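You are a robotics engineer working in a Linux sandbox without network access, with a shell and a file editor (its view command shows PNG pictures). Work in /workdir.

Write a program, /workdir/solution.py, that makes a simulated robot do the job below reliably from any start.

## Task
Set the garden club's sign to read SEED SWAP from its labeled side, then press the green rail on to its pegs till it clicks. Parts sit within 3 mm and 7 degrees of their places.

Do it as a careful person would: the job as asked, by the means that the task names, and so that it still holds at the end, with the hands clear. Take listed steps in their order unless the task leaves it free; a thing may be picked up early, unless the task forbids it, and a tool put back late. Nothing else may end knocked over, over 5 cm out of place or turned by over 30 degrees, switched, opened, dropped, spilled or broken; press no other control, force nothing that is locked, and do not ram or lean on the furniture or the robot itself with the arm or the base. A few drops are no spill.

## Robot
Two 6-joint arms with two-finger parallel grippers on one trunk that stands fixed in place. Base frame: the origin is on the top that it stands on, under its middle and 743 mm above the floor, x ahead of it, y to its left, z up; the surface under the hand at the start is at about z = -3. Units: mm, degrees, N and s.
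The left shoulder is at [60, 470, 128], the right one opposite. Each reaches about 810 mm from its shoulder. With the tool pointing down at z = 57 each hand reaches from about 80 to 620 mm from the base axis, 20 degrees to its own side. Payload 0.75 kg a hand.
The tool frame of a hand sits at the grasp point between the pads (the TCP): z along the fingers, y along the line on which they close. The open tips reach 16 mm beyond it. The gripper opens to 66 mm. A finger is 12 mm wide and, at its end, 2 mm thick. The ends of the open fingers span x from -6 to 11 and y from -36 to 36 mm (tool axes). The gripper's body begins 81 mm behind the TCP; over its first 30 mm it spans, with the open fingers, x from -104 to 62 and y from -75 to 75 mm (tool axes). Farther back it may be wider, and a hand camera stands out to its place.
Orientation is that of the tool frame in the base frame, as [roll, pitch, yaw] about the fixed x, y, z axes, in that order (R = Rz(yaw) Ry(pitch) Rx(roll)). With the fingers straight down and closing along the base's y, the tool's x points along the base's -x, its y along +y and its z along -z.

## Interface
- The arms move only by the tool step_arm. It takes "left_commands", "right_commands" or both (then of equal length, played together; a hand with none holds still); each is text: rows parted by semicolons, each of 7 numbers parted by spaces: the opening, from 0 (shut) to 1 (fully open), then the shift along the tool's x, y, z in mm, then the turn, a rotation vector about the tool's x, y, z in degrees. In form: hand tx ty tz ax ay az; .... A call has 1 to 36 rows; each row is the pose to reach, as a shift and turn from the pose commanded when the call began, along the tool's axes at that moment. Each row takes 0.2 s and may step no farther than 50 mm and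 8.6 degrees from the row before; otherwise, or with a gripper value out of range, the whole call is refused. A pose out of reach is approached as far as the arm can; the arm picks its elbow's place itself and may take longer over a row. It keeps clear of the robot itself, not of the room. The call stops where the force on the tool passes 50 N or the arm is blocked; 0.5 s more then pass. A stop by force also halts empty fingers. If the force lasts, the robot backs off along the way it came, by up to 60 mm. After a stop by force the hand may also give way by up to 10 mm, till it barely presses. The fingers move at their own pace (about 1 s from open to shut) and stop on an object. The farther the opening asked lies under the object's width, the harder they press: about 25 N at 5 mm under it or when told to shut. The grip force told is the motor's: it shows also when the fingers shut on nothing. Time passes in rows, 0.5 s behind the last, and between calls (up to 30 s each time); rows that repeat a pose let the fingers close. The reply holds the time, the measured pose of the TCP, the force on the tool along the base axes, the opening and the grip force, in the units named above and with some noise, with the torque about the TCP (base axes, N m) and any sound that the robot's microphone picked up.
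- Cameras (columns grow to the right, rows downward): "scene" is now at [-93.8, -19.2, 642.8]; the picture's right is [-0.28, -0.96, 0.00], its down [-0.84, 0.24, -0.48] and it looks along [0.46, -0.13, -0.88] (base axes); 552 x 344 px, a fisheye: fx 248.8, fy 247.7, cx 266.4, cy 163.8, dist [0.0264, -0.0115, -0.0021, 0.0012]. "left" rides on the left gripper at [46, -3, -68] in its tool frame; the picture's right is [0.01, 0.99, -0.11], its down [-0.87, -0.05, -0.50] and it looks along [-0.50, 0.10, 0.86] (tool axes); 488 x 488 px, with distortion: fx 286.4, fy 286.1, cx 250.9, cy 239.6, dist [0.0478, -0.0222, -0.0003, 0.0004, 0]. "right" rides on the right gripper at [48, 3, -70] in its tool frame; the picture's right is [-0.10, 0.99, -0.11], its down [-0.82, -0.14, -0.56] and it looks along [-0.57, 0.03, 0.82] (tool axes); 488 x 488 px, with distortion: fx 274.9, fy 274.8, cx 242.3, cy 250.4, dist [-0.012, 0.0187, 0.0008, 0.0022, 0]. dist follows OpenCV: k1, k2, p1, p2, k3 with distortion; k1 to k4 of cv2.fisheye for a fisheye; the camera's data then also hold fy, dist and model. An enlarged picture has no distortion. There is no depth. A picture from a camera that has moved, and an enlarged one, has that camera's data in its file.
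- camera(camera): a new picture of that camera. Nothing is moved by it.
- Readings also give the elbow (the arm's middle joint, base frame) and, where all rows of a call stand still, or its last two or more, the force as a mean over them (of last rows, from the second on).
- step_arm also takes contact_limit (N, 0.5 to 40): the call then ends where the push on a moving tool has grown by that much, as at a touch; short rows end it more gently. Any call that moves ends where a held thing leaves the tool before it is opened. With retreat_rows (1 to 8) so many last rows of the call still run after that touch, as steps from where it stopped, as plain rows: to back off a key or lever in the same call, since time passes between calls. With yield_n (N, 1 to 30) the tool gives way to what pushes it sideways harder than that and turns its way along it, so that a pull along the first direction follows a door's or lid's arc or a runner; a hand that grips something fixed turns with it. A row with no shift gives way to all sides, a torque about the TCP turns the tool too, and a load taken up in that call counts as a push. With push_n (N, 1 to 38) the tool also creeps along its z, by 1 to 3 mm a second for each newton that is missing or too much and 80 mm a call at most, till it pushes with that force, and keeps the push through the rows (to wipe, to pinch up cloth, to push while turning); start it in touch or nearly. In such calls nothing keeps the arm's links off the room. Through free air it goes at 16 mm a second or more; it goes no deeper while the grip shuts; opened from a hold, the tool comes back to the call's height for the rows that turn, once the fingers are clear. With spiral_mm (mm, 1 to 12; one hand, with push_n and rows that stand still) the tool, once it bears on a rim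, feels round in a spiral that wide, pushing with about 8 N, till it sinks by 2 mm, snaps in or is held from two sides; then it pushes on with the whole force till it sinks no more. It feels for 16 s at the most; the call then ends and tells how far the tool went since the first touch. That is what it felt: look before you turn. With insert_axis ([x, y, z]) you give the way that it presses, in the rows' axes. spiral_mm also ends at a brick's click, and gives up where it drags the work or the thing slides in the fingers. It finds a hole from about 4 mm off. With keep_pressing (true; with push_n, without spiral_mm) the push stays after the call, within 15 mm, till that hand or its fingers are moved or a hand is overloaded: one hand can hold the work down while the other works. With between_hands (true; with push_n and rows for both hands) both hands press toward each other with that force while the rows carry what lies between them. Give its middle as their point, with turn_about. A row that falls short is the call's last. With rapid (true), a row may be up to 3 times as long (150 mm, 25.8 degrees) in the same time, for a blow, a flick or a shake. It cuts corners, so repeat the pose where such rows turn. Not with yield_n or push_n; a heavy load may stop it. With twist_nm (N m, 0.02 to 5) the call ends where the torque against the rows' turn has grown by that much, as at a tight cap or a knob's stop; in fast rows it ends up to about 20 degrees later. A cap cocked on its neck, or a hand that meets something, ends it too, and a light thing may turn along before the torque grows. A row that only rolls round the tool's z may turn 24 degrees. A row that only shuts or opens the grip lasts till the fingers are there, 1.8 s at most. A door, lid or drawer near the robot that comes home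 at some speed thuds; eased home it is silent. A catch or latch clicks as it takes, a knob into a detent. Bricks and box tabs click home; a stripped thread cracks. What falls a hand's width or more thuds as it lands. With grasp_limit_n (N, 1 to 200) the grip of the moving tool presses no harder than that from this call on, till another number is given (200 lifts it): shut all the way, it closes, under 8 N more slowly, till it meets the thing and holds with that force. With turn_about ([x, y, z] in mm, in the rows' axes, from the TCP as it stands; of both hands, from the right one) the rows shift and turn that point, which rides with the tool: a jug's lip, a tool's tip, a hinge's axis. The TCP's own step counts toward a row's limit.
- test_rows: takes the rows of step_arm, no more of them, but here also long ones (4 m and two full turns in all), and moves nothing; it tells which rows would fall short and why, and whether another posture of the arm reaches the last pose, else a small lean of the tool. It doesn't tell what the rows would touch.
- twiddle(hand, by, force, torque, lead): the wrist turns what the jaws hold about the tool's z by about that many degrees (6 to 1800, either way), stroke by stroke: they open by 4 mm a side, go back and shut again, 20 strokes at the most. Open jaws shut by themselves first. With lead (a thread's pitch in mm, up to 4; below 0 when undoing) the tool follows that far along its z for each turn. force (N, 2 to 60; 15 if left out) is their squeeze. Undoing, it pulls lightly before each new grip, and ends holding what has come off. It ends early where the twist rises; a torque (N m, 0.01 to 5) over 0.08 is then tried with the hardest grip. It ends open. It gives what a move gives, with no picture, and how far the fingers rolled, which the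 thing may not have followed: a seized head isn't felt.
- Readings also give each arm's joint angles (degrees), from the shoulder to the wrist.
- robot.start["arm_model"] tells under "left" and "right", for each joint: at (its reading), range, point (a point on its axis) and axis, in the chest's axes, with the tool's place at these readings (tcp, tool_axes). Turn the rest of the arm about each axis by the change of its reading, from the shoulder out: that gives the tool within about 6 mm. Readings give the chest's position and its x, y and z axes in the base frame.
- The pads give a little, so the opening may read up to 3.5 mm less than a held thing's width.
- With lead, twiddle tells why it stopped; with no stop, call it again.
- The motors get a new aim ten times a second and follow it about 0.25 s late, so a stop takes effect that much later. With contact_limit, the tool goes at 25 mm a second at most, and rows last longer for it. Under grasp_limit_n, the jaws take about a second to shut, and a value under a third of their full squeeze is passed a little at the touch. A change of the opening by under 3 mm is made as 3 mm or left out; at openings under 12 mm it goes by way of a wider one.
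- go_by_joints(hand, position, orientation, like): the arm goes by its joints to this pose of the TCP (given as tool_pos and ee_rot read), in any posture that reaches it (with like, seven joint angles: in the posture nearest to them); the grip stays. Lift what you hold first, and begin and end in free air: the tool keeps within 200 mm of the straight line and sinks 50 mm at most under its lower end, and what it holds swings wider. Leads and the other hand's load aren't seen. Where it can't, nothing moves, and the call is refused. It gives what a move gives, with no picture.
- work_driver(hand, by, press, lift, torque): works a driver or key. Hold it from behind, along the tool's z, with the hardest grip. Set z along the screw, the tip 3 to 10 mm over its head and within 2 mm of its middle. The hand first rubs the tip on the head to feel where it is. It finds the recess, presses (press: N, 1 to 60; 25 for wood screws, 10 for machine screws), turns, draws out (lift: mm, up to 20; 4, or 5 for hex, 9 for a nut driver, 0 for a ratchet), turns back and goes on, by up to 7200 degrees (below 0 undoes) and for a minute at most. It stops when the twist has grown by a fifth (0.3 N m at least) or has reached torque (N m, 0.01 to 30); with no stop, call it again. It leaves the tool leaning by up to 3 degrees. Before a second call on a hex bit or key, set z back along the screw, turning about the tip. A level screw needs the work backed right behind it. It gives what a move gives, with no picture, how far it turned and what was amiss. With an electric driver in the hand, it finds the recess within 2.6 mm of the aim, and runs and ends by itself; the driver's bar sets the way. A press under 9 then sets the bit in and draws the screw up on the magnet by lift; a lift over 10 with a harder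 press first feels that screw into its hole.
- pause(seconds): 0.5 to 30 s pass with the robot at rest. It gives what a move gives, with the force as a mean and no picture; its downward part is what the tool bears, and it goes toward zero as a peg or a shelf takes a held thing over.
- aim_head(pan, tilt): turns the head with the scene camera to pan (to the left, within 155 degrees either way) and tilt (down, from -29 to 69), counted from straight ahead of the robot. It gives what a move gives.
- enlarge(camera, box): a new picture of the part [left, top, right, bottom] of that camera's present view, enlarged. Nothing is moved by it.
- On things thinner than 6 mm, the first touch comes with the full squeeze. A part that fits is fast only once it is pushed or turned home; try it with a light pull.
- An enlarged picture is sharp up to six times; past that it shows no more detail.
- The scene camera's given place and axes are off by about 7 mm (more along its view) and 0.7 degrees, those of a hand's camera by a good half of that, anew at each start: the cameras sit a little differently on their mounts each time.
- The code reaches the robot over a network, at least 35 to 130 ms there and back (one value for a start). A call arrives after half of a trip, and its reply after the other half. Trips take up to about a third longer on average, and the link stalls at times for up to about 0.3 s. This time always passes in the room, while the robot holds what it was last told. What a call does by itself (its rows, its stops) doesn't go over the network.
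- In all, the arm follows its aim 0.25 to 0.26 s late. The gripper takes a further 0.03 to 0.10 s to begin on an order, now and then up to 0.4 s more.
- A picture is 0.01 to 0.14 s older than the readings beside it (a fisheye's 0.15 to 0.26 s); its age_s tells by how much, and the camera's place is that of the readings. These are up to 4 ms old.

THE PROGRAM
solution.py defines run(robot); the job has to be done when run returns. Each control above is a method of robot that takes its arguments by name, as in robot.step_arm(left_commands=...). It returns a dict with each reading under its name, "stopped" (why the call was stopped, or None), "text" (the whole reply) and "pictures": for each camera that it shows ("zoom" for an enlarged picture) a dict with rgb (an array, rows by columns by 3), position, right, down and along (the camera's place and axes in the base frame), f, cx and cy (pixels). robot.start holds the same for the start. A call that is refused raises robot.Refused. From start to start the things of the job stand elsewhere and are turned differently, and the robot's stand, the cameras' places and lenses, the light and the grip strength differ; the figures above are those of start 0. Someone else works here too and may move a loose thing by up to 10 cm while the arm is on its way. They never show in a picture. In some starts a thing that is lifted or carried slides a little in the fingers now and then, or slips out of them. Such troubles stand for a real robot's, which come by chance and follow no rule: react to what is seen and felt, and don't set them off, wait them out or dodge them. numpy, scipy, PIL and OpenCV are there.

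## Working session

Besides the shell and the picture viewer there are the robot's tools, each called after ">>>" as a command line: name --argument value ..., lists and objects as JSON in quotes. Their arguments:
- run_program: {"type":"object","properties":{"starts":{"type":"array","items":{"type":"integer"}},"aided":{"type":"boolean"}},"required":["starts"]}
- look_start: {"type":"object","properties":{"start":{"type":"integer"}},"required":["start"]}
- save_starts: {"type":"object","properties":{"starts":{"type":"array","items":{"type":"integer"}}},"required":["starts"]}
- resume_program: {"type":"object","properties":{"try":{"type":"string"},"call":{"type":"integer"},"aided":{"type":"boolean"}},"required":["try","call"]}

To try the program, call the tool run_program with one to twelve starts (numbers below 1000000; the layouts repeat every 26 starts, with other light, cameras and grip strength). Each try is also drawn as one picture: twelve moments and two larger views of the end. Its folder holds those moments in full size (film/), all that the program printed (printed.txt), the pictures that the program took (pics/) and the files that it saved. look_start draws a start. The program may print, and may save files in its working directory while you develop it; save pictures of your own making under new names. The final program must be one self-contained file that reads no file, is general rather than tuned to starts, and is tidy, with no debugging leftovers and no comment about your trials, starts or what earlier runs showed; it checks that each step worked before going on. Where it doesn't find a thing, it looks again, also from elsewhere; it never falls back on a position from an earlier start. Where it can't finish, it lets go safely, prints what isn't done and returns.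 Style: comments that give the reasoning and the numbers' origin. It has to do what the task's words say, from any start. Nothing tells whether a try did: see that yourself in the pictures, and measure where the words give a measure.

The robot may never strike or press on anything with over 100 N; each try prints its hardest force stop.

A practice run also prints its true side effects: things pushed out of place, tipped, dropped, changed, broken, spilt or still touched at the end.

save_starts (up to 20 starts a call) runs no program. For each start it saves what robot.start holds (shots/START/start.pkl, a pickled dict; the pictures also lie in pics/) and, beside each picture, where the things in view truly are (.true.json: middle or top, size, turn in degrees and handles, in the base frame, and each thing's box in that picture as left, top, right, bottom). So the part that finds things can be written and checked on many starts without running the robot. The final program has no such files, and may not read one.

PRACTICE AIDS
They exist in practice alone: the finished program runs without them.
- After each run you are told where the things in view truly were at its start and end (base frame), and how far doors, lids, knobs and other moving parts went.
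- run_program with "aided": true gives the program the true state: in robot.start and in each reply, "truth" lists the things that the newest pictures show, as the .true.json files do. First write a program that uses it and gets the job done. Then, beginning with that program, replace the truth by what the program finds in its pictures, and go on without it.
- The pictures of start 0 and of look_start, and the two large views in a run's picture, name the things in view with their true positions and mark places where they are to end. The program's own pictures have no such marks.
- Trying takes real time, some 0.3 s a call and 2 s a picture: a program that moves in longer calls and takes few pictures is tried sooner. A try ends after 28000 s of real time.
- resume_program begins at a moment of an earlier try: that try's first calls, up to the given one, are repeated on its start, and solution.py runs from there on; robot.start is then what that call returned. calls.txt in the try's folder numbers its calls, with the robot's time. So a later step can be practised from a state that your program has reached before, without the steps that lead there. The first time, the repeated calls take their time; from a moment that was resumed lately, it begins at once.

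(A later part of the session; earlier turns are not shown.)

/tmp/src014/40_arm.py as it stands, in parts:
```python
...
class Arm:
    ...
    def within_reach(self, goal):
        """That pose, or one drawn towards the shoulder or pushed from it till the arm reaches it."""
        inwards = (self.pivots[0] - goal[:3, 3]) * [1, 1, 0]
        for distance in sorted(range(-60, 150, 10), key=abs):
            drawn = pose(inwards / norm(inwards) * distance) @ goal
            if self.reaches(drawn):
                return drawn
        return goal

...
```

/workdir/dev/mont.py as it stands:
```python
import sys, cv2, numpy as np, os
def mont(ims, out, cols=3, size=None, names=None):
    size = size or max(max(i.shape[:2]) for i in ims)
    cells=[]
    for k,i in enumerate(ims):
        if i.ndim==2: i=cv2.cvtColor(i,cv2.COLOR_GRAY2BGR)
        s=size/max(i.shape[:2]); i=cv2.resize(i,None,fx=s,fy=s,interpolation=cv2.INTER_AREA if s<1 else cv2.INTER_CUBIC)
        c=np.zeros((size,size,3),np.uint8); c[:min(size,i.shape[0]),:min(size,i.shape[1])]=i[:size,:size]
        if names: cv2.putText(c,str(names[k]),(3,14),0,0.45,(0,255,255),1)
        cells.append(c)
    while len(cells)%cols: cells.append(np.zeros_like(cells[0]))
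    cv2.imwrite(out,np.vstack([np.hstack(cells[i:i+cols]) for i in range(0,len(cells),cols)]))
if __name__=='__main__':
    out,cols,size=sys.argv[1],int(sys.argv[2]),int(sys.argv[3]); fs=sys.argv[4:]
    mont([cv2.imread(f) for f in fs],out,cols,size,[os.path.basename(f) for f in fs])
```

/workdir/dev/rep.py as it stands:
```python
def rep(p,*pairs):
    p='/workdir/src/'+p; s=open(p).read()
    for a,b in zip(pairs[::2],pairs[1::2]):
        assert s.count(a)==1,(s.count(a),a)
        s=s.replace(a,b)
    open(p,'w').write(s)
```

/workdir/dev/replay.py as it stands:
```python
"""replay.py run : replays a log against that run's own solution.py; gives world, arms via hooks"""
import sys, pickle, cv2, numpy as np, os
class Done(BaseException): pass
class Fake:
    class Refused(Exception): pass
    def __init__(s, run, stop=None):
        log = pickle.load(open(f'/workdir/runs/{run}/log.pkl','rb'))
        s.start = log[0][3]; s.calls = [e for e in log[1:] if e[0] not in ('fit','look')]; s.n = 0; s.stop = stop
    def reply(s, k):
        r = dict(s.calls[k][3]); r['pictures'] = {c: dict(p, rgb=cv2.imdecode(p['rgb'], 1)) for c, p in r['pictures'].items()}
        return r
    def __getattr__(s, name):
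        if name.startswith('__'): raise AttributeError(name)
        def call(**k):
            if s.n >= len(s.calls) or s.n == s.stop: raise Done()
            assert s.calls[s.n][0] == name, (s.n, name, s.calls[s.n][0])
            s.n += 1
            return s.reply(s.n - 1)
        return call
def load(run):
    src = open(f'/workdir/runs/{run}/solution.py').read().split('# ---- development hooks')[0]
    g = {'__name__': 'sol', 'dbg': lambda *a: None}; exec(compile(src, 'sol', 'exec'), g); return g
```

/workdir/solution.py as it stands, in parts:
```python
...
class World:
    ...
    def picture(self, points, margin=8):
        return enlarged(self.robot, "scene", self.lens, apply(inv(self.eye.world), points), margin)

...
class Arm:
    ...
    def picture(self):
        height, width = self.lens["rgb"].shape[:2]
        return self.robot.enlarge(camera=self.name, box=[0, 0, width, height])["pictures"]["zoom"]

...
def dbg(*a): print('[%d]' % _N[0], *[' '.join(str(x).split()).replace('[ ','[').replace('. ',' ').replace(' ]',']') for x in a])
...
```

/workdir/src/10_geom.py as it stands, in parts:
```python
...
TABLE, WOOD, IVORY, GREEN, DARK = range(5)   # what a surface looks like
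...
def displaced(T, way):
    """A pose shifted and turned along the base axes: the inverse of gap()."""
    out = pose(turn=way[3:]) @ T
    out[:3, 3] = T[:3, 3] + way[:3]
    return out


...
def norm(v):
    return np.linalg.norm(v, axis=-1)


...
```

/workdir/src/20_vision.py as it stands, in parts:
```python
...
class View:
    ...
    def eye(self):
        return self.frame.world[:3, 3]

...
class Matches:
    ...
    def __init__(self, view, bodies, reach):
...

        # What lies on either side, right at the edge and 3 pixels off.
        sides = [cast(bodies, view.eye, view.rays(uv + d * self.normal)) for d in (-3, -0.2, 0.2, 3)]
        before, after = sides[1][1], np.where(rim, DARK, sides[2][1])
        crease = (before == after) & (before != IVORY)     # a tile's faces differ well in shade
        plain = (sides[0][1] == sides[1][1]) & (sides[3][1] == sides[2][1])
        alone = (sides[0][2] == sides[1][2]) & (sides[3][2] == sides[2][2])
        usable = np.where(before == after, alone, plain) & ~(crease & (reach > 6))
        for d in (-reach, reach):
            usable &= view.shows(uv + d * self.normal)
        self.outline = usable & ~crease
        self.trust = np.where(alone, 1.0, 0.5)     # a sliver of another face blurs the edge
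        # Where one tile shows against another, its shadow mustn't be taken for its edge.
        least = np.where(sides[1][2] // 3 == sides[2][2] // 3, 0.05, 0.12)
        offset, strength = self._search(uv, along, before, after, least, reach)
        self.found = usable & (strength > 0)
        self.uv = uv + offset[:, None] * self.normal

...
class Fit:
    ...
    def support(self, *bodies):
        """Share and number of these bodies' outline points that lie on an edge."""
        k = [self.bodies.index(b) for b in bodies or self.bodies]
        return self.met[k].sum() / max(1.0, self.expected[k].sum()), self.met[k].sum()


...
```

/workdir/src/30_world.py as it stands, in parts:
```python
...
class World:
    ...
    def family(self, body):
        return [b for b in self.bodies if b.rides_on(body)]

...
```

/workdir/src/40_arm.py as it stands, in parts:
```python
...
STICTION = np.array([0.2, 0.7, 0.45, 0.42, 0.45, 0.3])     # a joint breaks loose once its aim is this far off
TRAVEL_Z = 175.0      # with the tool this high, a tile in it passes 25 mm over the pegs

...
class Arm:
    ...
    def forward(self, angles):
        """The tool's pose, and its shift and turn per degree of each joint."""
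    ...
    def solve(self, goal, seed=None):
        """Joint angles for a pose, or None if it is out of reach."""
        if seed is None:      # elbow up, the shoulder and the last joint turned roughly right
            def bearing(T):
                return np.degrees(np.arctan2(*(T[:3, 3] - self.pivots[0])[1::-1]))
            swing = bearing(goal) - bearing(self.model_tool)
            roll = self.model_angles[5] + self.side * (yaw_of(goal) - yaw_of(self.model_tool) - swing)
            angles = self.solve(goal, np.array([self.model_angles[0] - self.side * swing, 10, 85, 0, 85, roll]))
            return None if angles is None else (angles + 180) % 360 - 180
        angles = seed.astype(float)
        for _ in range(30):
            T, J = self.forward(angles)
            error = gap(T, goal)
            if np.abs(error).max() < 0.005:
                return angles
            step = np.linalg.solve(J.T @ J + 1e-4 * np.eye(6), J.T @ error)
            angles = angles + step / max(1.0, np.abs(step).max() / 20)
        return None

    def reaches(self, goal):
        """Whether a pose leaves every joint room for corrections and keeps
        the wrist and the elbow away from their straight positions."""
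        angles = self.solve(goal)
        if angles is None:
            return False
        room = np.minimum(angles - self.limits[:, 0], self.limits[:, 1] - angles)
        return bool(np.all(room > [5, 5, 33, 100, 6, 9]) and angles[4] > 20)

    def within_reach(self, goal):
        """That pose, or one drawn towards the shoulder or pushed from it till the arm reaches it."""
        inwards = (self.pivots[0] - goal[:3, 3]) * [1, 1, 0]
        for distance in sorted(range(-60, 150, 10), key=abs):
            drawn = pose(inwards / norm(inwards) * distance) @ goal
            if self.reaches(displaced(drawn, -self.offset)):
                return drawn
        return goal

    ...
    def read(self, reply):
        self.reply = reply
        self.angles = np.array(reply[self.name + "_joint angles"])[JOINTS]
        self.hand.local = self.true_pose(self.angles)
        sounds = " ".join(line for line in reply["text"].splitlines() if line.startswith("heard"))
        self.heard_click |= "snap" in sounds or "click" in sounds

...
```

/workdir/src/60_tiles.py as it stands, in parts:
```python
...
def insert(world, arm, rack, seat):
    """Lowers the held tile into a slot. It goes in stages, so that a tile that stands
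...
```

```bash
cd /workdir && cat > dev/t25.py <<'EOF'
import sys; sys.path.insert(0,'dev')
from replay import *
import traceback
np.set_printoptions(precision=2, suppress=True, linewidth=200)
run=sys.argv[1]
g = load(run); rb = Fake(run)
def recover(world, arms):
    arm=arms[0]
    print('angles', arm.angles, 'bend', arm.bend, 'offset', arm.offset, sep='\n')
    print('pose', g['twist'](arm.pose), 'raw', g['twist'](arm.forward(arm.angles)[0]))
    for z in (0,20,30,40,45,50): print(z, arm.solve(g['raised'](arm.pose,z)), arm.solve(g['displaced'](g['raised'](arm.pose,z),-arm.offset)), arm.solve(g['raised'](arm.forward(arm.angles)[0],z)))
    raise Done()
g['recover'] = recover
try: g['run'](rb)
except Done: pass
EOF
python3 dev/t25.py 022_start83
```

```text
Trying to put the rail on: a place is out of the left arm's reach
angles
[ 53.9  64.2  25.   -4.1  94.4 -36.4]
bend
[-0.81 -0.64  0.92  3.77 -2.76  1.23]
offset
[-15.3   16.13   6.8   -0.91  -0.95   0.59]
pose [400.7   13.99  17.86 124.38 129.7    0.75] raw [ 415.26    6.87   10.07 -125.2  -125.06   -7.05]
0 [ 53.42  51.79  47.6   -0.55  80.43 -34.14] [ 53.09  63.56  25.92  -0.33  91.64 -35.17] [ 53.9  64.2  25.   -4.1  94.4 -36.4]
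20 [ 53.42  50.9   45.44  -0.55  83.48 -34.17] [ 53.09  64.47  20.28  -0.34  96.37 -35.19] [ 53.9   65.35  18.89  -4.14  99.35 -36.76]
30 [ 53.42  50.58  44.15  -0.55  85.1  -34.18] [ 53.09  66.93  13.43  -0.34 100.75 -35.22] None
40 [ 53.42  50.34  42.69  -0.55  86.8  -34.2 ] None None
45 [ 53.42  50.26  41.89  -0.55  87.68 -34.21] None None
50 [ 53.42  50.2   41.03  -0.55  88.59 -34.22] None None
```

```bash
cd /workdir && python3 - <<'EOF'
import sys; sys.path.insert(0,'dev')
from rep import rep
rep('40_arm.py',
'''        """Joint angles for a pose, or None if it is out of reach."""
''','''        """Joint angles for a pose, or None if it is out of reach. For one that
        is a little too far, the elbow stays bent and the tool leans instead."""
''',
'''            if np.abs(error).max() < 0.005:
                return angles
            step = np.linalg.solve(J.T @ J + 1e-4 * np.eye(6), J.T @ error)
            angles''','''            step = np.linalg.lstsq(J, error, rcond=None)[0]
            if angles[2] + step[2] < STRAIGHTEST:
                elbow = np.eye(6)[2]
                step = elbow * (STRAIGHTEST - angles[2])
                step += np.linalg.lstsq(J * (1 - elbow), error - J @ step, rcond=None)[0]
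            if np.abs(step).max() < 0.001:
                return angles if norm(error) < 10 else None
            angles''',
'''        angles = self.solve(goal)
        if angles is None:
            return False''','''        angles = self.solve(displaced(goal, -self.offset))
        if angles is None:
            return False''',
'''self.reaches(displaced(drawn, -self.offset))''','''self.reaches(drawn)''',
'''TRAVEL_Z = 175.0 ''','''STRAIGHTEST = 22.0    # a straighter elbow would add only 7 mm to the reach
TRAVEL_Z = 175.0 ''')
EOF
cat > dev/t27.py <<'EOF'
import sys,time; sys.path.insert(0,'dev')
from replay import *
np.set_printoptions(precision=2, suppress=True, linewidth=200)
old = load('022_start83'); rb = Fake('022_start83')
import glob
new={'dbg':lambda *a:None}; exec(''.join(open(f).read() for f in sorted(glob.glob('src/[0-9]*.py'))), new)
for g in (old,new): g['Arm'].calibrate=lambda s:True
rng=np.random.default_rng(0)
for name in ('left','right'):
    a,b=old['Arm'](rb,name),new['Arm'](rb,name); ta=tb=0; diff=0; n=0; lean=[]
    for i in range(1500):
        T=old['pose']([rng.uniform(80,560),rng.uniform(-150,500)*a.side,rng.uniform(10,200)])@old['pointing_down'](rng.uniform(-180,180),rng.choice([0,12,-12,24]))
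        t=time.time(); ra=a.reaches(T); ta+=time.time()-t; t=time.time(); rb_=b.reaches(T); tb+=time.time()-t
        n+=ra
        if ra!=rb_: diff+=1; print(old['twist'](T), a.solve(T), b.solve(T))
        s=b.solve(T)
        if s is not None and a.solve(T) is None: lean.append(old['gap'](T,b.forward(s)[0]))
    print(name,n,diff,ta,tb,len(lean),np.abs(lean).max(0))
EOF
python3 dev/t27.py
```

```text
left 919 0 3.1379692554473877 2.0611984729766846 107 [1.99 2.55 1.22 9.03 7.02 3.54]
right 971 0 2.9135239124298096 1.9829590320587158 85 [1.88 2.86 1.13 9.09 6.7  3.63]
```

```bash
cd /workdir && cat > dev/t28.py <<'EOF'
import sys,pickle,numpy as np,glob
for run in sorted(glob.glob('runs/'+sys.argv[1])):
    log=pickle.load(open(run+'/log.pkl','rb')); last={}; out={}
    for e in log:
        if len(e)>3:
            for t in e[3].get('truth',[]):
                if t['name'] in('sign stand','letter holder'):
                    k=t['name'].split()[1]+(str(t['centre'][1]>0)[0] if 'holder' in t['name'] else ''); v=np.array([*t['centre'][:2],t['yaw']])
                    if k not in last: last[k]=[v,v]
                    if (v!=last[k][1]).any(): last[k][1]=v; out.setdefault(k,[]).append('%d:%d,%d,%d'%(e[1],*(v-last[k][0])))
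    print(run)
    for k,v in out.items():
        if len(sys.argv)<3 or sys.argv[2] in k: print('   ',k,' '.join(v))
EOF
python3 dev/t28.py 022_start79; python3 dev/t28.py '022_start*' stand;  python3 dev/t28.py '018_start*' stand; grep -v warmth runs/022_start79/printed.txt | sed -n '/rail grip/,$p' | grep -v true| cut -c1-150
```

```text
runs/022_start79
    stand 41:0,-1,0 155:0,0,0 234:0,2,0 354:-1,3,0 387:0,3,0 426:0,4,0 482:1,4,0 487:0,4,0
    holderT 64:0,1,1 81:0,0,1 84:0,-1,1 87:1,-2,1 175:3,-2,0 202:3,-3,0 217:2,-4,0 289:3,-4,0 290:3,-5,0 313:2,-4,0 334:2,-5,0
    holderF 373:-1,0,0 403:-1,-1,0
runs/022_start110
    stand 388:0,-1,0
runs/022_start61
    stand 459:0,1,0 471:1,0,0
runs/022_start62
    stand 382:0,-1,0
runs/022_start63
runs/022_start64
    stand 326:0,1,0
runs/022_start65
    stand 374:0,1,0
runs/022_start66
    stand 375:0,1,0
runs/022_start67
runs/022_start78
runs/022_start79
    stand 41:0,-1,0 155:0,0,0 234:0,2,0 354:-1,3,0 387:0,3,0 426:0,4,0 482:1,4,0 487:0,4,0
runs/022_start80
runs/022_start83
runs/018_start30
    stand 36:1,0,0 106:1,1,0 141:1,0,0 429:0,0,0 433:0,-1,0 437:1,-2,0 441:0,-2,0 445:1,-3,0
runs/018_start31
runs/018_start32
runs/018_start33
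    stand 328:0,-1,0 416:0,-2,0
runs/018_start34
runs/018_start35
    stand 121:1,0,0 429:0,1,0 471:1,1,0 475:1,0,0 483:1,-1,0
runs/018_start36
runs/018_start37
    stand 51:0,1,0
runs/018_start38
    stand 380:0,1,0 388:0,2,0
runs/018_start39
runs/018_start40
runs/018_start41
[451] rail grip right 0 1 0
[453] look r [0.3 -2.6 -1.6 0.1 -1.2 -0.9] 1.00 19 x1
[455] look r [1.2 -6.6 1.7 0.6 0.1 0.2] 1.00 21 x1
[455] pick off [-0.32 0.57 -34.46] [0.06 -0.55 -0.17]
[457] look r [-0.3 -0.3 -0.7 0 0 0] 0.90 9 x1
[457] pick off [-1.41 1.19 0.28] [0.06 -0.11 0.17]
[465] rail [[-2.5, 2.6, 42.5], [-2.5, 3.6, 44.1]] z 43.3 0.89 76 0.85 62 [5.1 5.8 -0.5]
[465] jump [1.1 10 -0.2 -0.4 0.1 -0.1]
[469] rail [[-0.8, -2.1, 34.5], [-0.8, -0.7, 34.6]] z 34.6 0.89 77 0.91 55 [2.7 3.8 -1.5]
[473] rail [[0.2, 0.3, 21.1], [0.2, -0.2, 20.8]] z 20.9 0.87 74 0.93 53 [1.9 1.3 -0.1]
[477] rail [[0.4, 0.9, -0.7], [0.2, -0.3, 11.5]] z 5.4 0.91 77 0.98 56 [-1 -3 -4.3]
[481] rail [[-0.0, 1.5, -2.0], [-0.1, 0.1, 5.9]] z 1.9 1.00 80 1.00 54 [-1.5 -2.7 -0.8]
[485] rail [[-0.1, 2.3, -1.9], [-0.1, 0.8, 0.2]] z -0.9 0.99 79 0.99 59 [-2 -1.3 5.3]
[488] rail grip right 0 1 0
[491] look r [-0.7 -0.2 1.2 -0.1 -0.3 0.2] 1.00 19 x1
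[493] look r [0.4 0.3 -0.3 -0 0.1 -0] 1.00 20 x1
[493] tip [-0.78 -0.17 24.59]
[494] press 6 [0.8 0.6 4.7] [1.17 2.34 5.81 0.42 -0.36 -0.04]
[495] press 8 [-0.1 -0.1 3.5] [1.14 2.32 3.4 0.42 -0.35 -0.03]
[496] press 10 [0.9 3.9 5.7] [0.82 1.99 0.54 0.49 -0.42 -0.03]
[497] press 12 [0 2.4 10.6] [0.67 1.82 0.07 0.49 -0.42 -0.02]
[498] press 14 [-0.4 0.7 15.7] [0.81 1.98 0.58 0.71 -0.63 -0.03]
[499] press 16 [-2.4 -0.9 20.4] [1.12 1.6 0.13 0.86 -0.76 -0.12]
[500] press 18 [-4 -2.7 26.7] [1.35 1.87 0.13 0.93 -0.83 -0.12]
  [501] >> heard: snap
[501] press 20 [-4.8 -4.5 30] [1.08 1.56 -0.32 1.01 -0.9 -0.32]
[508] final rail [[-0.16 -0.35 -0.4] [-0.16 -0.23 -0.4]] (np.float64(0.9285964103155391), np.float64(65.00174872208768)) (np.float64(1.0), np.float64(
The sign reads SEED SWAP and the rail has clicked home.
cpu 58 s                                                                                                                                              
```

View /workdir/runs/022_start79/film.png

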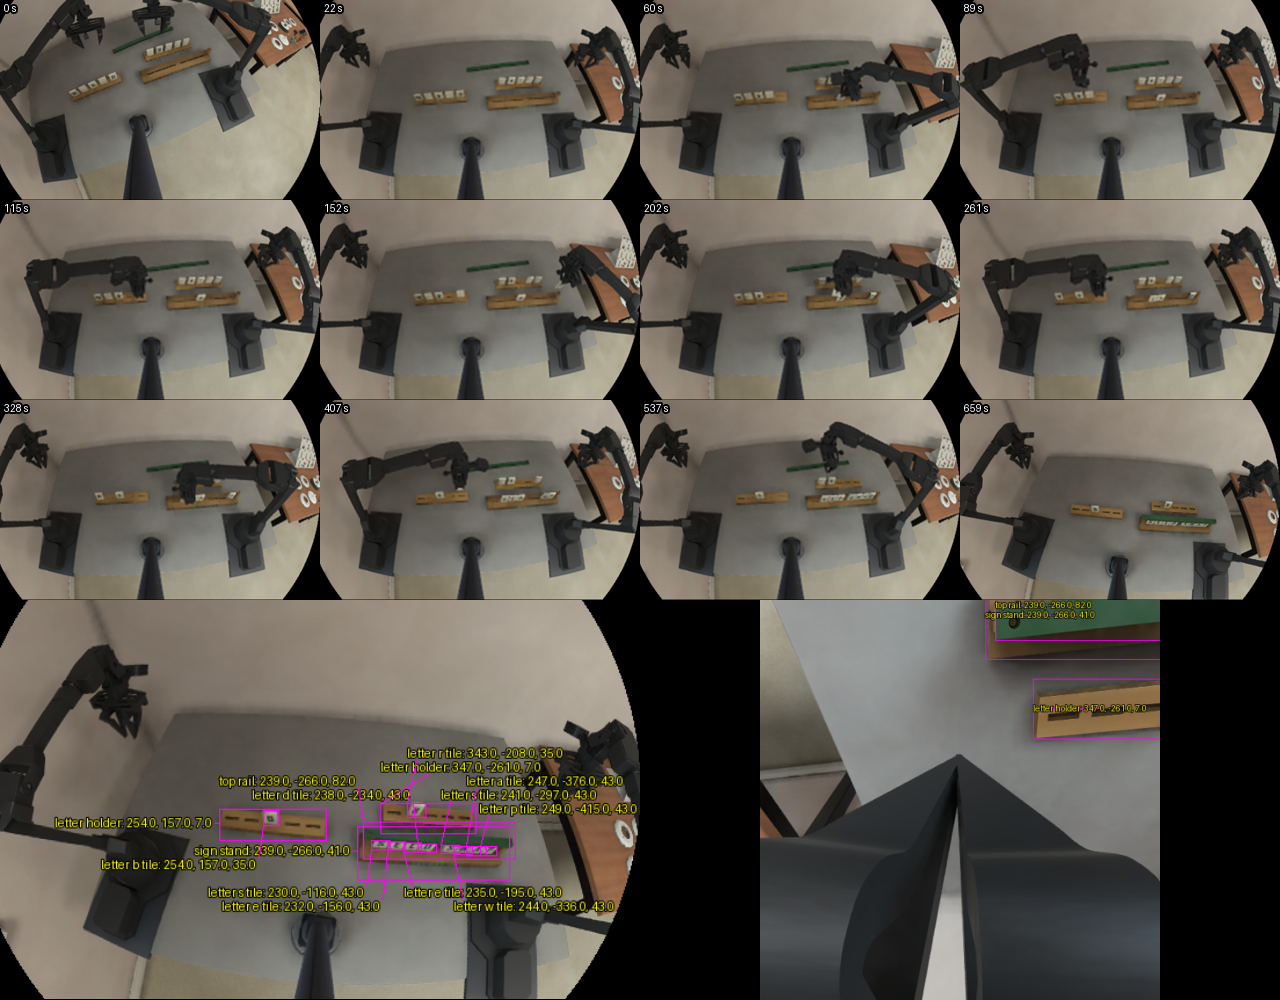

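```bash
cd /workdir && grep -c aim_head runs/0{17,18,22}_start*/calls.txt | grep -v ':1$'; grep -B6 -A8 aim_head runs/022_start79/calls.txt | tail -16 | tr '\n' ';'; cat > dev/t29.py <<'EOF'
import sys; sys.path.insert(0,'dev')
from replay import *
np.set_printoptions(precision=2, suppress=True, linewidth=200)
for run in sys.argv[1:]:
    g = load(run); rb = Fake(run); f=g['World'].fit_with_camera
    def fw(self, views, *a):
        fit=f(self, views, *a)
        print(run, rb.n, 'scale %.3f'%self.scale, [(b.name, '%.2f'%fit.support(b)[0], '%.2f'%fit.support(*self.family(b))[0]) for b in self.bars]); return fit
    g['World'].fit_with_camera=fw
    try: g['run'](rb)
    except Done: pass
EOF
python3 dev/t29.py 022_start79
```

```text
runs/022_start79/calls.txt:2
--;439 591.4 s go_by_joints;440 591.5 s enlarge;441 593.6 s enlarge;442 593.7 s enlarge;443 593.8 s enlarge;444 593.9 s enlarge;445 595.6 s aim_head;446 595.7 s camera;447 595.8 s enlarge;448 597.9 s enlarge;449 598.0 s enlarge;450 598.1 s enlarge;451 598.2 s enlarge;452 604.2 s step_arm;453 604.3 s enlarge;022_start79 7 scale 0.936 [('rail', '1.00', '1.00'), ('stand', '0.96', '0.96'), ('holder', '0.95', '0.86'), ('holder', '0.38', '0.62')]
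022_start79 11 scale 0.935 [('rail', '0.93', '0.93'), ('stand', '0.97', '0.97'), ('holder', '0.97', '0.99'), ('holder', '0.87', '0.97')]
022_start79 440 scale 0.931 [('rail', '1.00', '1.00'), ('stand', '0.54', '0.53'), ('holder', '1.00', '0.95'), ('holder', '0.87', '0.85')]
022_start79 444 scale 0.936 [('rail', '0.97', '0.97'), ('stand', '0.58', '0.82'), ('holder', '1.00', '0.96'), ('holder', '0.97', '0.98')]
022_start79 447 scale 0.933 [('rail', '1.00', '1.00'), ('stand', '0.48', '0.55'), ('holder', '0.98', '0.96'), ('holder', '0.84', '0.82')]
022_start79 451 scale 0.935 [('rail', '0.92', '0.92'), ('stand', '0.60', '0.84'), ('holder', '1.00', '0.96'), ('holder', '0.97', '0.98')]
The sign reads SEED SWAP and the rail has clicked home.
```

```bash
cd /workdir && python3 dev/mont.py /tmp/m.png 1 1300 runs/022_start79/fit_442.jpg; python3 -c "
import cv2;i=cv2.imread('/tmp/m.png');cv2.imwrite('/tmp/m.png',i[:int(i.any((1,2)).sum())])"
```

```text
(no output)
```

View /tmp/m.png

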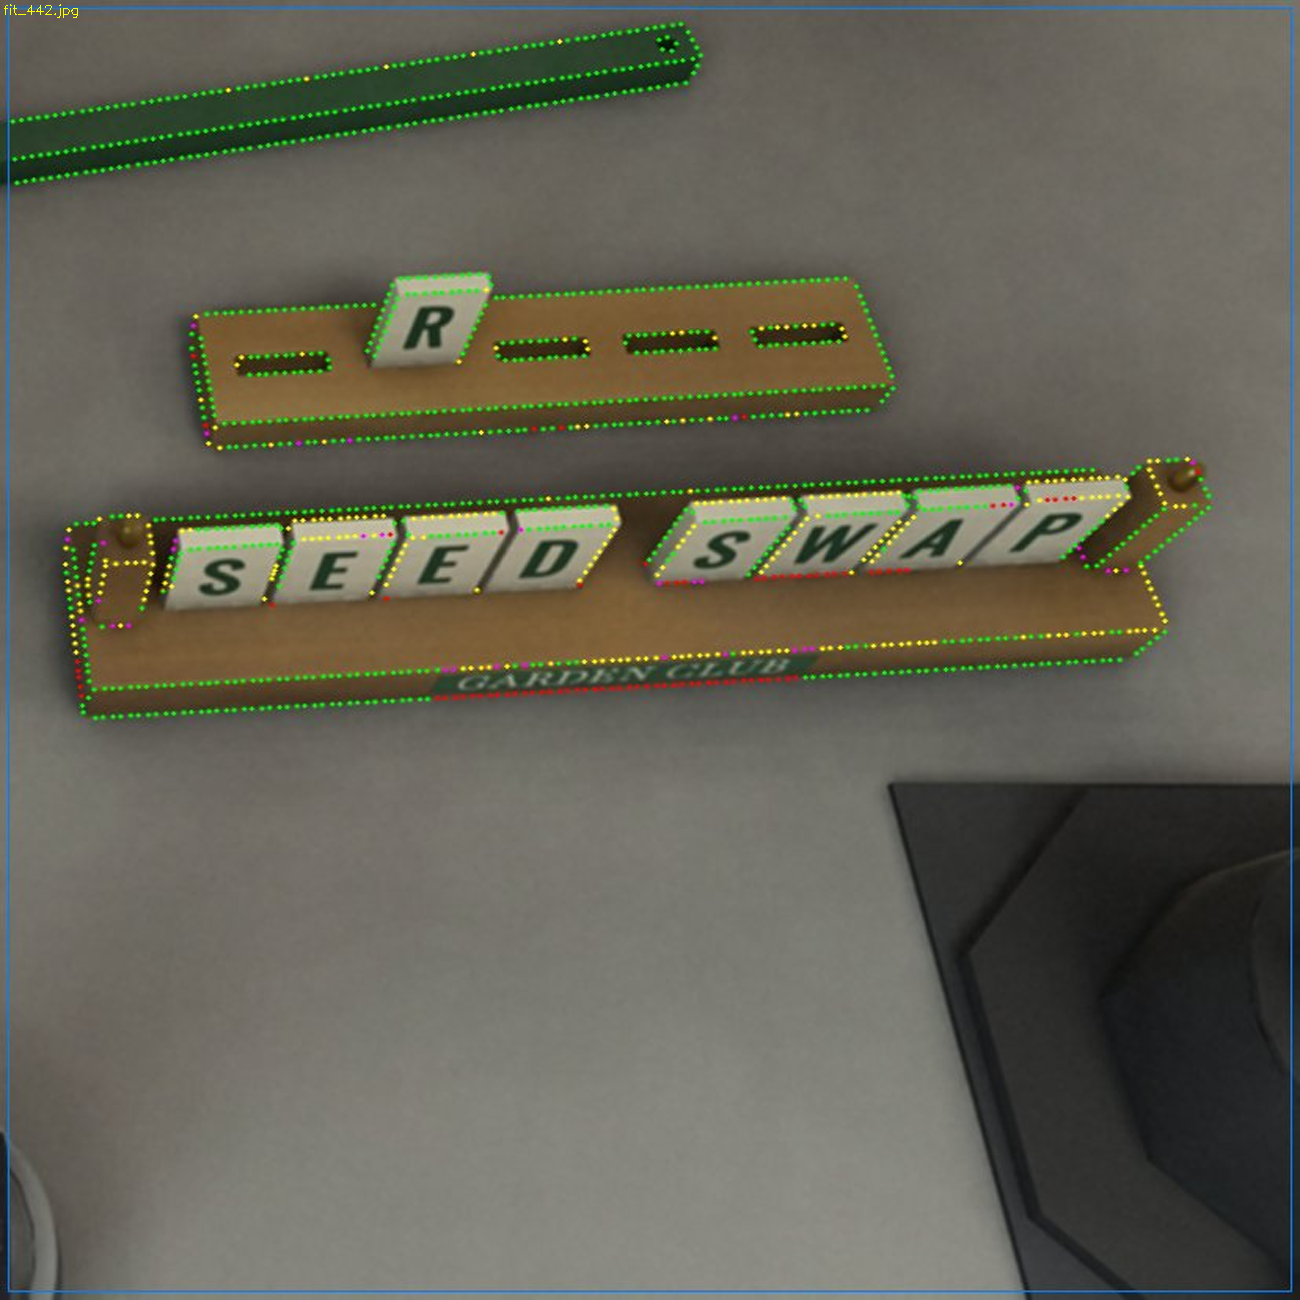

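```bash
cd /workdir && python3 - <<'EOF'
import sys; sys.path.insert(0,'dev')
from rep import rep
rep('20_vision.py',
'''        for d in (-reach, reach):
''','''        usable &= ~(rim & (sides[3][1] == IVORY))     # a filled slot shows no rim
        for d in (-reach, reach):
''')
EOF
cat > dev/t29.py <<'EOF'
import sys,glob; sys.path.insert(0,'dev')
from replay import *
np.set_printoptions(precision=2, suppress=True, linewidth=200)
new={'dbg':lambda *a:None}; exec(''.join(open(f).read() for f in sorted(glob.glob('src/[0-9]*.py'))), new)
for run in sys.argv[1:]:
    g = load(run); rb = Fake(run); f=g['World'].fit_with_camera; low={}
    def fw(self, views, *a):
        fit=f(self, views, *a)
        if len(views)>1:
            f2=new['Fit'](views,self.bodies,{self.stand:[0]*6},(3,))
            print(run, rb.n, ' '.join('%s %.2f>%.2f'%(b.name, fit.support(b)[0], f2.support(b)[0]) for b in self.bars))
        return fit
    g['World'].fit_with_camera=fw
    bf=g['best_fit']
    def bfw(*a,**k):
        r=bf(*a,**k); fr=sys._getframe(1); n=fr.f_code.co_name
        if n=='look': n+='_'+fr.f_locals['anchor'].name+('_far' if fr.f_locals['after_travel'] else '')
        low[n]=min(low.get(n,(9,0)),(round(float(r[0]),2),rb.n))
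        if n=='look_at_rail': low['lar_stand']=min(low.get('lar_stand',(9,0)),(round(float(r[1].support(fr.f_locals['world'].stand)[0]),2),rb.n))
        return r
    g['best_fit']=bfw; g['print']=lambda *a:None
    try: g['run'](rb)
    except Done: pass
    print('   ',' '.join('%s %.2f@%d'%(k,*v) for k,v in sorted(low.items())))
EOF
(python3 dev/t29.py 022_start{79,61,62,63,64,65} > /tmp/a.txt &  python3 dev/t29.py 022_start{66,67,78,80,83,110} > /tmp/b.txt; wait); cat /tmp/a.txt /tmp/b.txt
```

```text
022_start79 11 rail 0.93>0.95 stand 0.97>0.96 holder 0.97>1.00 holder 0.87>0.88
022_start79 444 rail 0.97>0.97 stand 0.58>0.83 holder 1.00>1.00 holder 0.97>0.97
022_start79 451 rail 0.92>0.93 stand 0.60>0.84 holder 1.00>1.00 holder 0.97>0.97
    find_moved 0.53@440 follow_slide 0.69@141 is_seated 0.37@323 lar_stand 0.85@465 look_at_rail 0.87@473 look_holder 0.56@323 look_holder_far 0.82@211 look_rail 0.90@457 look_rail_far 1.00@453 look_stand 0.70@121 look_stand_far 0.82@220
022_start61 11 rail 0.92>0.92 stand 0.98>0.98 holder 0.92>0.91 holder 0.94>0.95
022_start61 432 rail 0.90>0.90 stand 0.91>0.95 holder 0.97>0.97 holder 0.97>0.98
    find_moved 0.74@428 follow_slide 0.93@403 is_seated 0.77@91 lar_stand 0.80@450 look_at_rail 0.92@446 look_holder 0.86@396 look_holder_far 0.84@14 look_rail 0.96@438 look_rail_far 1.00@434 look_stand 0.68@379 look_stand_far 0.91@55
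022_start62 11 rail 0.97>0.95 stand 0.99>0.99 holder 0.91>0.91 holder 0.97>1.00
022_start62 339 rail 0.98>0.95 stand 0.79>0.90 holder 0.97>0.97 holder 0.99>1.00
    find_moved 0.68@335 follow_slide 0.60@104 is_seated 0.55@158 lar_stand 0.90@361 look_at_rail 0.92@353 look_holder 0.83@99 look_holder_far 0.86@19 look_rail 0.87@345 look_rail_far 1.00@341 look_stand 0.70@187 look_stand_far 0.85@235
022_start63 11 rail 0.99>1.00 stand 1.00>1.00 holder 0.93>1.00 holder 1.00>1.00
022_start63 316 rail 0.99>0.99 stand 0.98>1.00 holder 0.99>0.99 holder 0.99>0.99
    find_moved 0.86@312 follow_slide 0.71@254 is_seated 0.69@163 lar_stand 0.97@344 look_at_rail 1.00@340 look_holder 0.81@32 look_holder_far 0.86@19 look_rail 0.99@332 look_rail_far 0.96@328 look_stand 0.65@83 look_stand_far 0.90@14
022_start64 11 rail 1.00>1.00 stand 1.00>1.00 holder 0.98>1.00 holder 0.91>0.95
022_start64 344 rail 1.00>1.00 stand 0.95>1.00 holder 1.00>1.00 holder 0.99>0.98
    find_moved 0.90@340 follow_slide 0.95@173 is_seated 0.90@161 lar_stand 0.90@366 look_at_rail 0.90@366 look_holder 0.82@269 look_holder_far 0.81@128 look_rail 1.00@358 look_rail_far 1.00@354 look_stand 0.72@120 look_stand_far 0.87@104
022_start65 11 rail 0.94>0.94 stand 0.98>0.97 holder 0.92>1.00 holder 0.90>0.87
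022_start65 339 rail 0.93>0.94 stand 0.91>0.94 holder 0.99>0.99 holder 0.95>0.95
    find_moved 0.69@335 follow_slide 0.90@182 is_seated 0.58@331 lar_stand 0.91@373 look_at_rail 0.94@381 look_holder 0.76@302 look_holder_far 0.84@14 look_rail 0.96@345 look_rail_far 0.91@341 look_stand 0.70@331 look_stand_far 0.92@198
022_start66 11 rail 0.86>0.87 stand 0.99>0.99 holder 0.93>0.99 holder 0.98>0.99
022_start66 336 rail 0.88>0.88 stand 0.88>0.94 holder 1.00>1.00 holder 1.00>1.00
    find_moved 0.72@332 follow_slide 1.00@64 is_seated 0.95@50 lar_stand 0.92@358 look_at_rail 0.97@362 look_holder 0.77@299 look_holder_far 0.83@19 look_rail 0.99@342 look_rail_far 0.99@338 look_stand 0.68@322 look_stand_far 0.94@203
022_start67 11 rail 0.98>0.97 stand 0.99>0.99 holder 0.98>0.99 holder 0.83>0.88
022_start67 319 rail 0.97>0.98 stand 0.96>0.98 holder 0.99>0.99 holder 0.95>0.94
    find_moved 0.81@315 follow_slide 0.77@64 is_seated 0.50@311 lar_stand 0.88@333 look_at_rail 0.95@361 look_holder 0.83@89 look_holder_far 0.86@14 look_rail 1.00@325 look_rail_far 0.99@323 look_stand 0.73@77 look_stand_far 0.85@32
022_start78 11 rail 0.98>0.98 stand 0.98>0.98 holder 0.95>0.98 holder 0.81>0.83
022_start78 411 rail 0.97>0.97 stand 0.91>0.94 holder 1.00>1.00 holder 0.92>0.91
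    find_moved 0.69@407 follow_slide 0.72@76 is_seated 0.50@143 lar_stand 0.89@433 look_at_rail 0.93@429 look_holder 0.66@150 look_holder_far 0.85@14 look_rail 1.00@417 look_rail_far 0.95@415 look_stand 0.65@398 look_stand_far 0.87@379
022_start80 11 rail 0.89>0.90 stand 0.99>0.99 holder 0.89>0.92 holder 0.79>0.76
022_start80 371 rail 0.90>0.90 stand 0.96>0.97 holder 0.97>0.97 holder 0.92>0.91
    find_moved 0.82@367 follow_slide 0.77@256 is_seated 0.61@264 lar_stand 0.98@393 look_at_rail 0.93@401 look_holder 0.76@305 look_holder_far 0.85@19 look_rail 1.00@377 look_rail_far 1.00@373 look_stand 0.75@52 look_stand_far 0.91@310
022_start83 11 rail 1.00>1.00 stand 1.00>1.00 holder 0.86>0.87 holder 0.95>0.98
022_start83 312 rail 1.00>1.00 stand 0.96>0.99 holder 0.95>0.95 holder 1.00>1.00
    find_moved 0.92@308 follow_slide 0.93@244 is_seated 0.62@60 look_holder 0.85@69 look_holder_far 0.84@19 look_rail 0.96@326 look_rail_far 0.87@322 look_stand 0.69@189 look_stand_far 0.77@315
022_start110 11 rail 0.96>0.94 stand 0.99>0.99 holder 0.95>1.00 holder 0.98>0.96
022_start110 343 rail 0.92>0.92 stand 0.85>0.92 holder 0.99>1.00 holder 0.99>0.99
    find_moved 0.75@339 follow_slide 0.83@224 is_seated 0.64@89 lar_stand 0.84@367 look_at_rail 0.95@391 look_holder 0.72@269 look_holder_far 0.82@190 look_rail 0.91@349 look_rail_far 0.90@347 look_stand 0.62@184 look_stand_far 0.94@68
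```

```bash
cd /workdir && python3 dev/mont.py /tmp/m.png 3 520 runs/022_start79/fit_{322,323}.jpg runs/022_start110/fit_184.jpg runs/022_start63/fit_083.jpg runs/022_start78/fit_{398,143}.jpg
```

```text
(no output)
```

View /tmp/m.png

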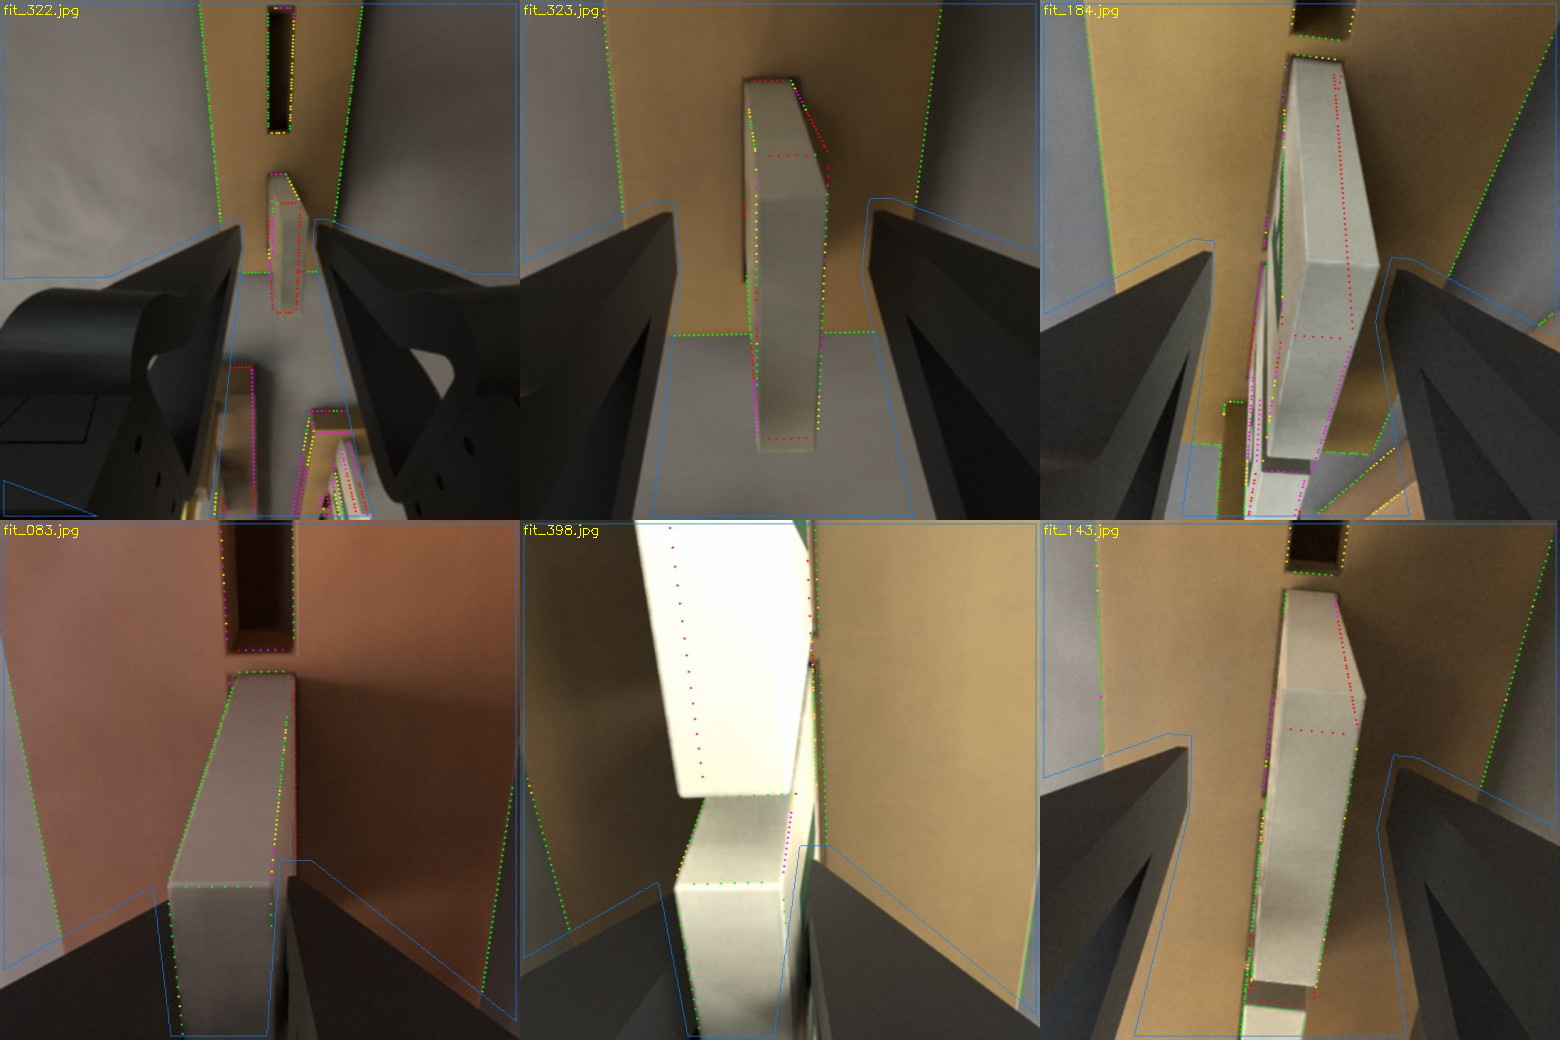

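```bash
cd /workdir && cat > dev/t30.py <<'EOF'
import sys,pickle,numpy as np
log=pickle.load(open('runs/'+sys.argv[1]+'/log.pkl','rb')); a=sys.argv[2]
for e in log:
    if len(e)>3 and int(sys.argv[3])<=e[1]<=int(sys.argv[4]) and e[0]=='step_arm':
        r=e[3]; print(e[1], r['time'], r[a+'_tool_pos'], r[a+'_gripper_width'], r[a+'_gripper_force'], [(t['centre'],t['yaw'],t['foot_top_z']) for t in r.get('truth',[]) if t['name']=='top rail'], r['stopped'])
EOF
python3 dev/t30.py 021_start57 right 20 26; python3 dev/t30.py 021_start57 right 43 48; grep -l "left the tool" runs/*/printed.txt; grep -c SLID runs/0{17,18,22}*/printed.txt | sed 's/runs.//;s/.printed.txt//' | tr '\n' ' '; ls runs/021_start57/pics | grep -E "^02[234].*png"
```

```text
20 20.5 [412.6, 1.4, 7.0] 48.0 0.0 [([409.0, 7.0, 0.0], 93.0, [-10.0, 9.0])] None
22 22.7 [412.6, 1.7, 7.0] 23.0 33.3 [([411.0, 7.0, 0.0], 93.0, [-10.0, 9.0])] None
23 25.0 [414.0, 2.5, 51.0] 0.0 25.8 [([409.0, 7.0, 0.0], 92.0, [-10.0, 9.0])] stopped in row 8 (right hand): the held thing left the tool; the commanded pose is now the measured one
24 25.8 [415.2, 5.3, 57.9] 0.0 25.9 [([409.0, 7.0, 0.0], 92.0, [-10.0, 9.0])] None
25 27.4 [415.1, 6.5, 58.3] 23.0 0.0 [([409.0, 7.0, 0.0], 92.0, [-10.0, 9.0])] None
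26 29.1 [416.1, 8.9, 113.7] 23.0 0.0 [([409.0, 7.0, 0.0], 92.0, [-10.0, 9.0])] None
43 52.9 [410.3, 2.0, 4.0] 48.0 0.0 [([409.0, 7.0, 0.0], 92.0, [-10.0, 9.0])] None
45 55.0 [410.5, 2.0, 4.8] 23.0 33.0 [([409.0, 7.0, 0.0], 92.0, [-10.0, 9.0])] None
46 57.2 [410.8, 1.9, 45.1] 23.0 33.1 [([409.0, 7.0, 40.0], 92.0, [30.0, 50.0])] None
47 59.8 [399.5, -5.3, 135.1] 23.0 32.9 [([396.0, 0.0, 130.0], 93.0, [120.0, 140.0])] None
48 62.4 [167.2, -12.5, 140.0] 23.0 33.1 [([161.0, -8.0, 134.0], 91.0, [122.0, 147.0])] None
runs/015_start6/printed.txt
runs/021_start57/printed.txt
017_start26:4 017_start27:1 017_start28:6 017_start29:1 017_start6:2 017_start7:1 018_start30:3 018_start31:0 018_start32:0 018_start33:0 018_start34:0 018_start35:0 018_start36:0 018_start37:0 018_start38:0 018_start39:0 018_start40:2 018_start41:0 022_start110:0 022_start61:3 022_start62:2 022_start63:2 022_start64:1 022_start65:1 022_start66:1 022_start67:1 022_start78:7 022_start79:2 022_start80:4 022_start83:2 022_zoom.png
024_zoom.png
```

```bash
cd /workdir && cat > src/00_doc.py <<'EOF'
"""Sets the garden club's sign to SEED SWAP and presses its rail home.

A slot leaves a tile 1 mm of play, while the soft arms' readings are off by
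several millimetres and degrees. So the program keeps a model of all parts,
made of boxes, and fits its edges to pictures. The scene camera tells where the
parts lie; a hand's camera tells where that hand, and what it holds, truly are
against the part in front of it. Every close move is checked by such a picture.

1. Find the stand, both holders and the rail; find the label; read the tiles.
2. Plan which arm takes which tile, move them, and read the finished sign.
3. Thread the rail on to both pegs.
4. Press it till it clicks, and look whether it lies on both posts.

A step that fails is tried again with the hands parked and all parts found anew.

Units are mm, degrees and N. A pose is a 4x4 matrix; a way is six numbers, a
shift and a rotation vector along the base axes.
"""
EOF
cat > dev/final.sh <<'EOF'
#!/bin/bash
cd /workdir; cat src/[0-9]*.py | grep -v 'dbg(' > solution.py
python3 - <<'PY'
import ast,re,collections
s=open('/workdir/solution.py').read(); t=ast.parse(s)
loads=collections.Counter(n.id for n in ast.walk(t) if isinstance(n,ast.Name) and isinstance(n.ctx,ast.Load))
attrs=collections.Counter(n.attr for n in ast.walk(t) if isinstance(n,ast.Attribute) and isinstance(n.ctx,ast.Load))
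for n in ast.walk(t):
    if isinstance(n,(ast.FunctionDef,ast.ClassDef)) and not loads[n.name] and not attrs[n.name] and n.name not in('__init__',): print('unused def',n.name)
    if isinstance(n,ast.Attribute) and isinstance(n.ctx,ast.Store) and not attrs[n.attr]: print('unused attr',n.attr)
    if isinstance(n,ast.FunctionDef):
        l={m.id for m in ast.walk(n) if isinstance(m,ast.Name) and isinstance(m.ctx,ast.Load)}
        for v in {m.id for m in ast.walk(n) if isinstance(m,ast.Name) and isinstance(m.ctx,ast.Store)}|{a.arg for a in n.args.args}:
            if v not in l and v not in('_','self'): print('unused local',n.name,v)
for n in t.body:
    if isinstance(n,ast.Assign):
        for m in ast.walk(n):
            if isinstance(m,ast.Name) and isinstance(m.ctx,ast.Store) and not loads[m.id]: print('unused const',m.id)
L=s.split('\n'); print(len(L),'lines; long:',[(i+1,len(l)) for i,l in enumerate(L) if len(l)>120]); print('blank runs',re.findall(r'\n{4,}(.{30})',s))
PY
EOF
chmod +x dev/final.sh; dev/final.sh; awk 'length>120{print FILENAME": "$0}' src/*.py | grep -v 'dbg('
```

```text
unused local put_away tile
unused def on_level
1707 lines; long: [(351, 129), (612, 124), (720, 134), (721, 121), (1055, 125), (1161, 124), (1172, 123), (1175, 127), (1475, 126), (1485, 121), (1650, 126)]
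blank runs []
src/20_vision.py:         change = np.where(towards(WOOD) * towards(IVORY) != 0, np.maximum(change, np.minimum(np.abs(light) / 0.08, 1.2)), change)
src/30_world.py:         return View(self.picture(np.array([[near, 0, 0], [far, 0, 0], [middle, right, 0], [middle, left, 0]]), 0), self.eye)
src/40_arm.py: FINGER_HULLS = (((-2.5, -0.5, 18.5), (10, -0.5, 18.5), (10, 3, 18.5), (-15, 0.5, -55), (25, 0.5, -45), (25, 23, -45), (-15, 23, -55)),
src/40_arm.py:                 ((31, 4, -47), (31, 45, -47), (-15, 1, -47), (-15, 45, -47), (31, 4, -62), (31, 45, -62), (-15, 1, -66)))
src/40_arm.py:                 view.mark([self.held.point(a * min(x / 2 + 6, 25), b * (y / 2 + 1), z) for a in (-1, 1) for b in (-1, 1)], 1)
src/50_plan.py:                      if all(arm.reaches(raised(grip_pose(place, side, lean), z)) for z in (carrying_height(place.rack), 0))]
src/50_plan.py:             self.distance = np.minimum(self.distance, self.distance[..., k, turned, None, None] + self.distance[k, turned])
src/50_plan.py:                         tuple((slot, 0) for slot in range(len(TEXT)) if TEXT[slot] == letter)) for letter in sorted(set(TEXT))]
src/70_rail.py:     arm, tool = choose_hand(world, arms, 0, TIP_CLEARANCE, (rail.world, raised(rail.world, 50), raised(rail_seat(world), 45)))
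src/70_rail.py:         off[:3] -= rail.world[:3, 0] * np.clip(off[:3] @ rail.world[:3, 0], -8, 8)     # along the rail it matters little
src/90_run.py:     fit = Fit(views, world.family(world.stand), {**free, world.stand: sliding(4, 1), world.rail: [0.2, 0.2, 0.2, 0, 0, 0.05]})
```

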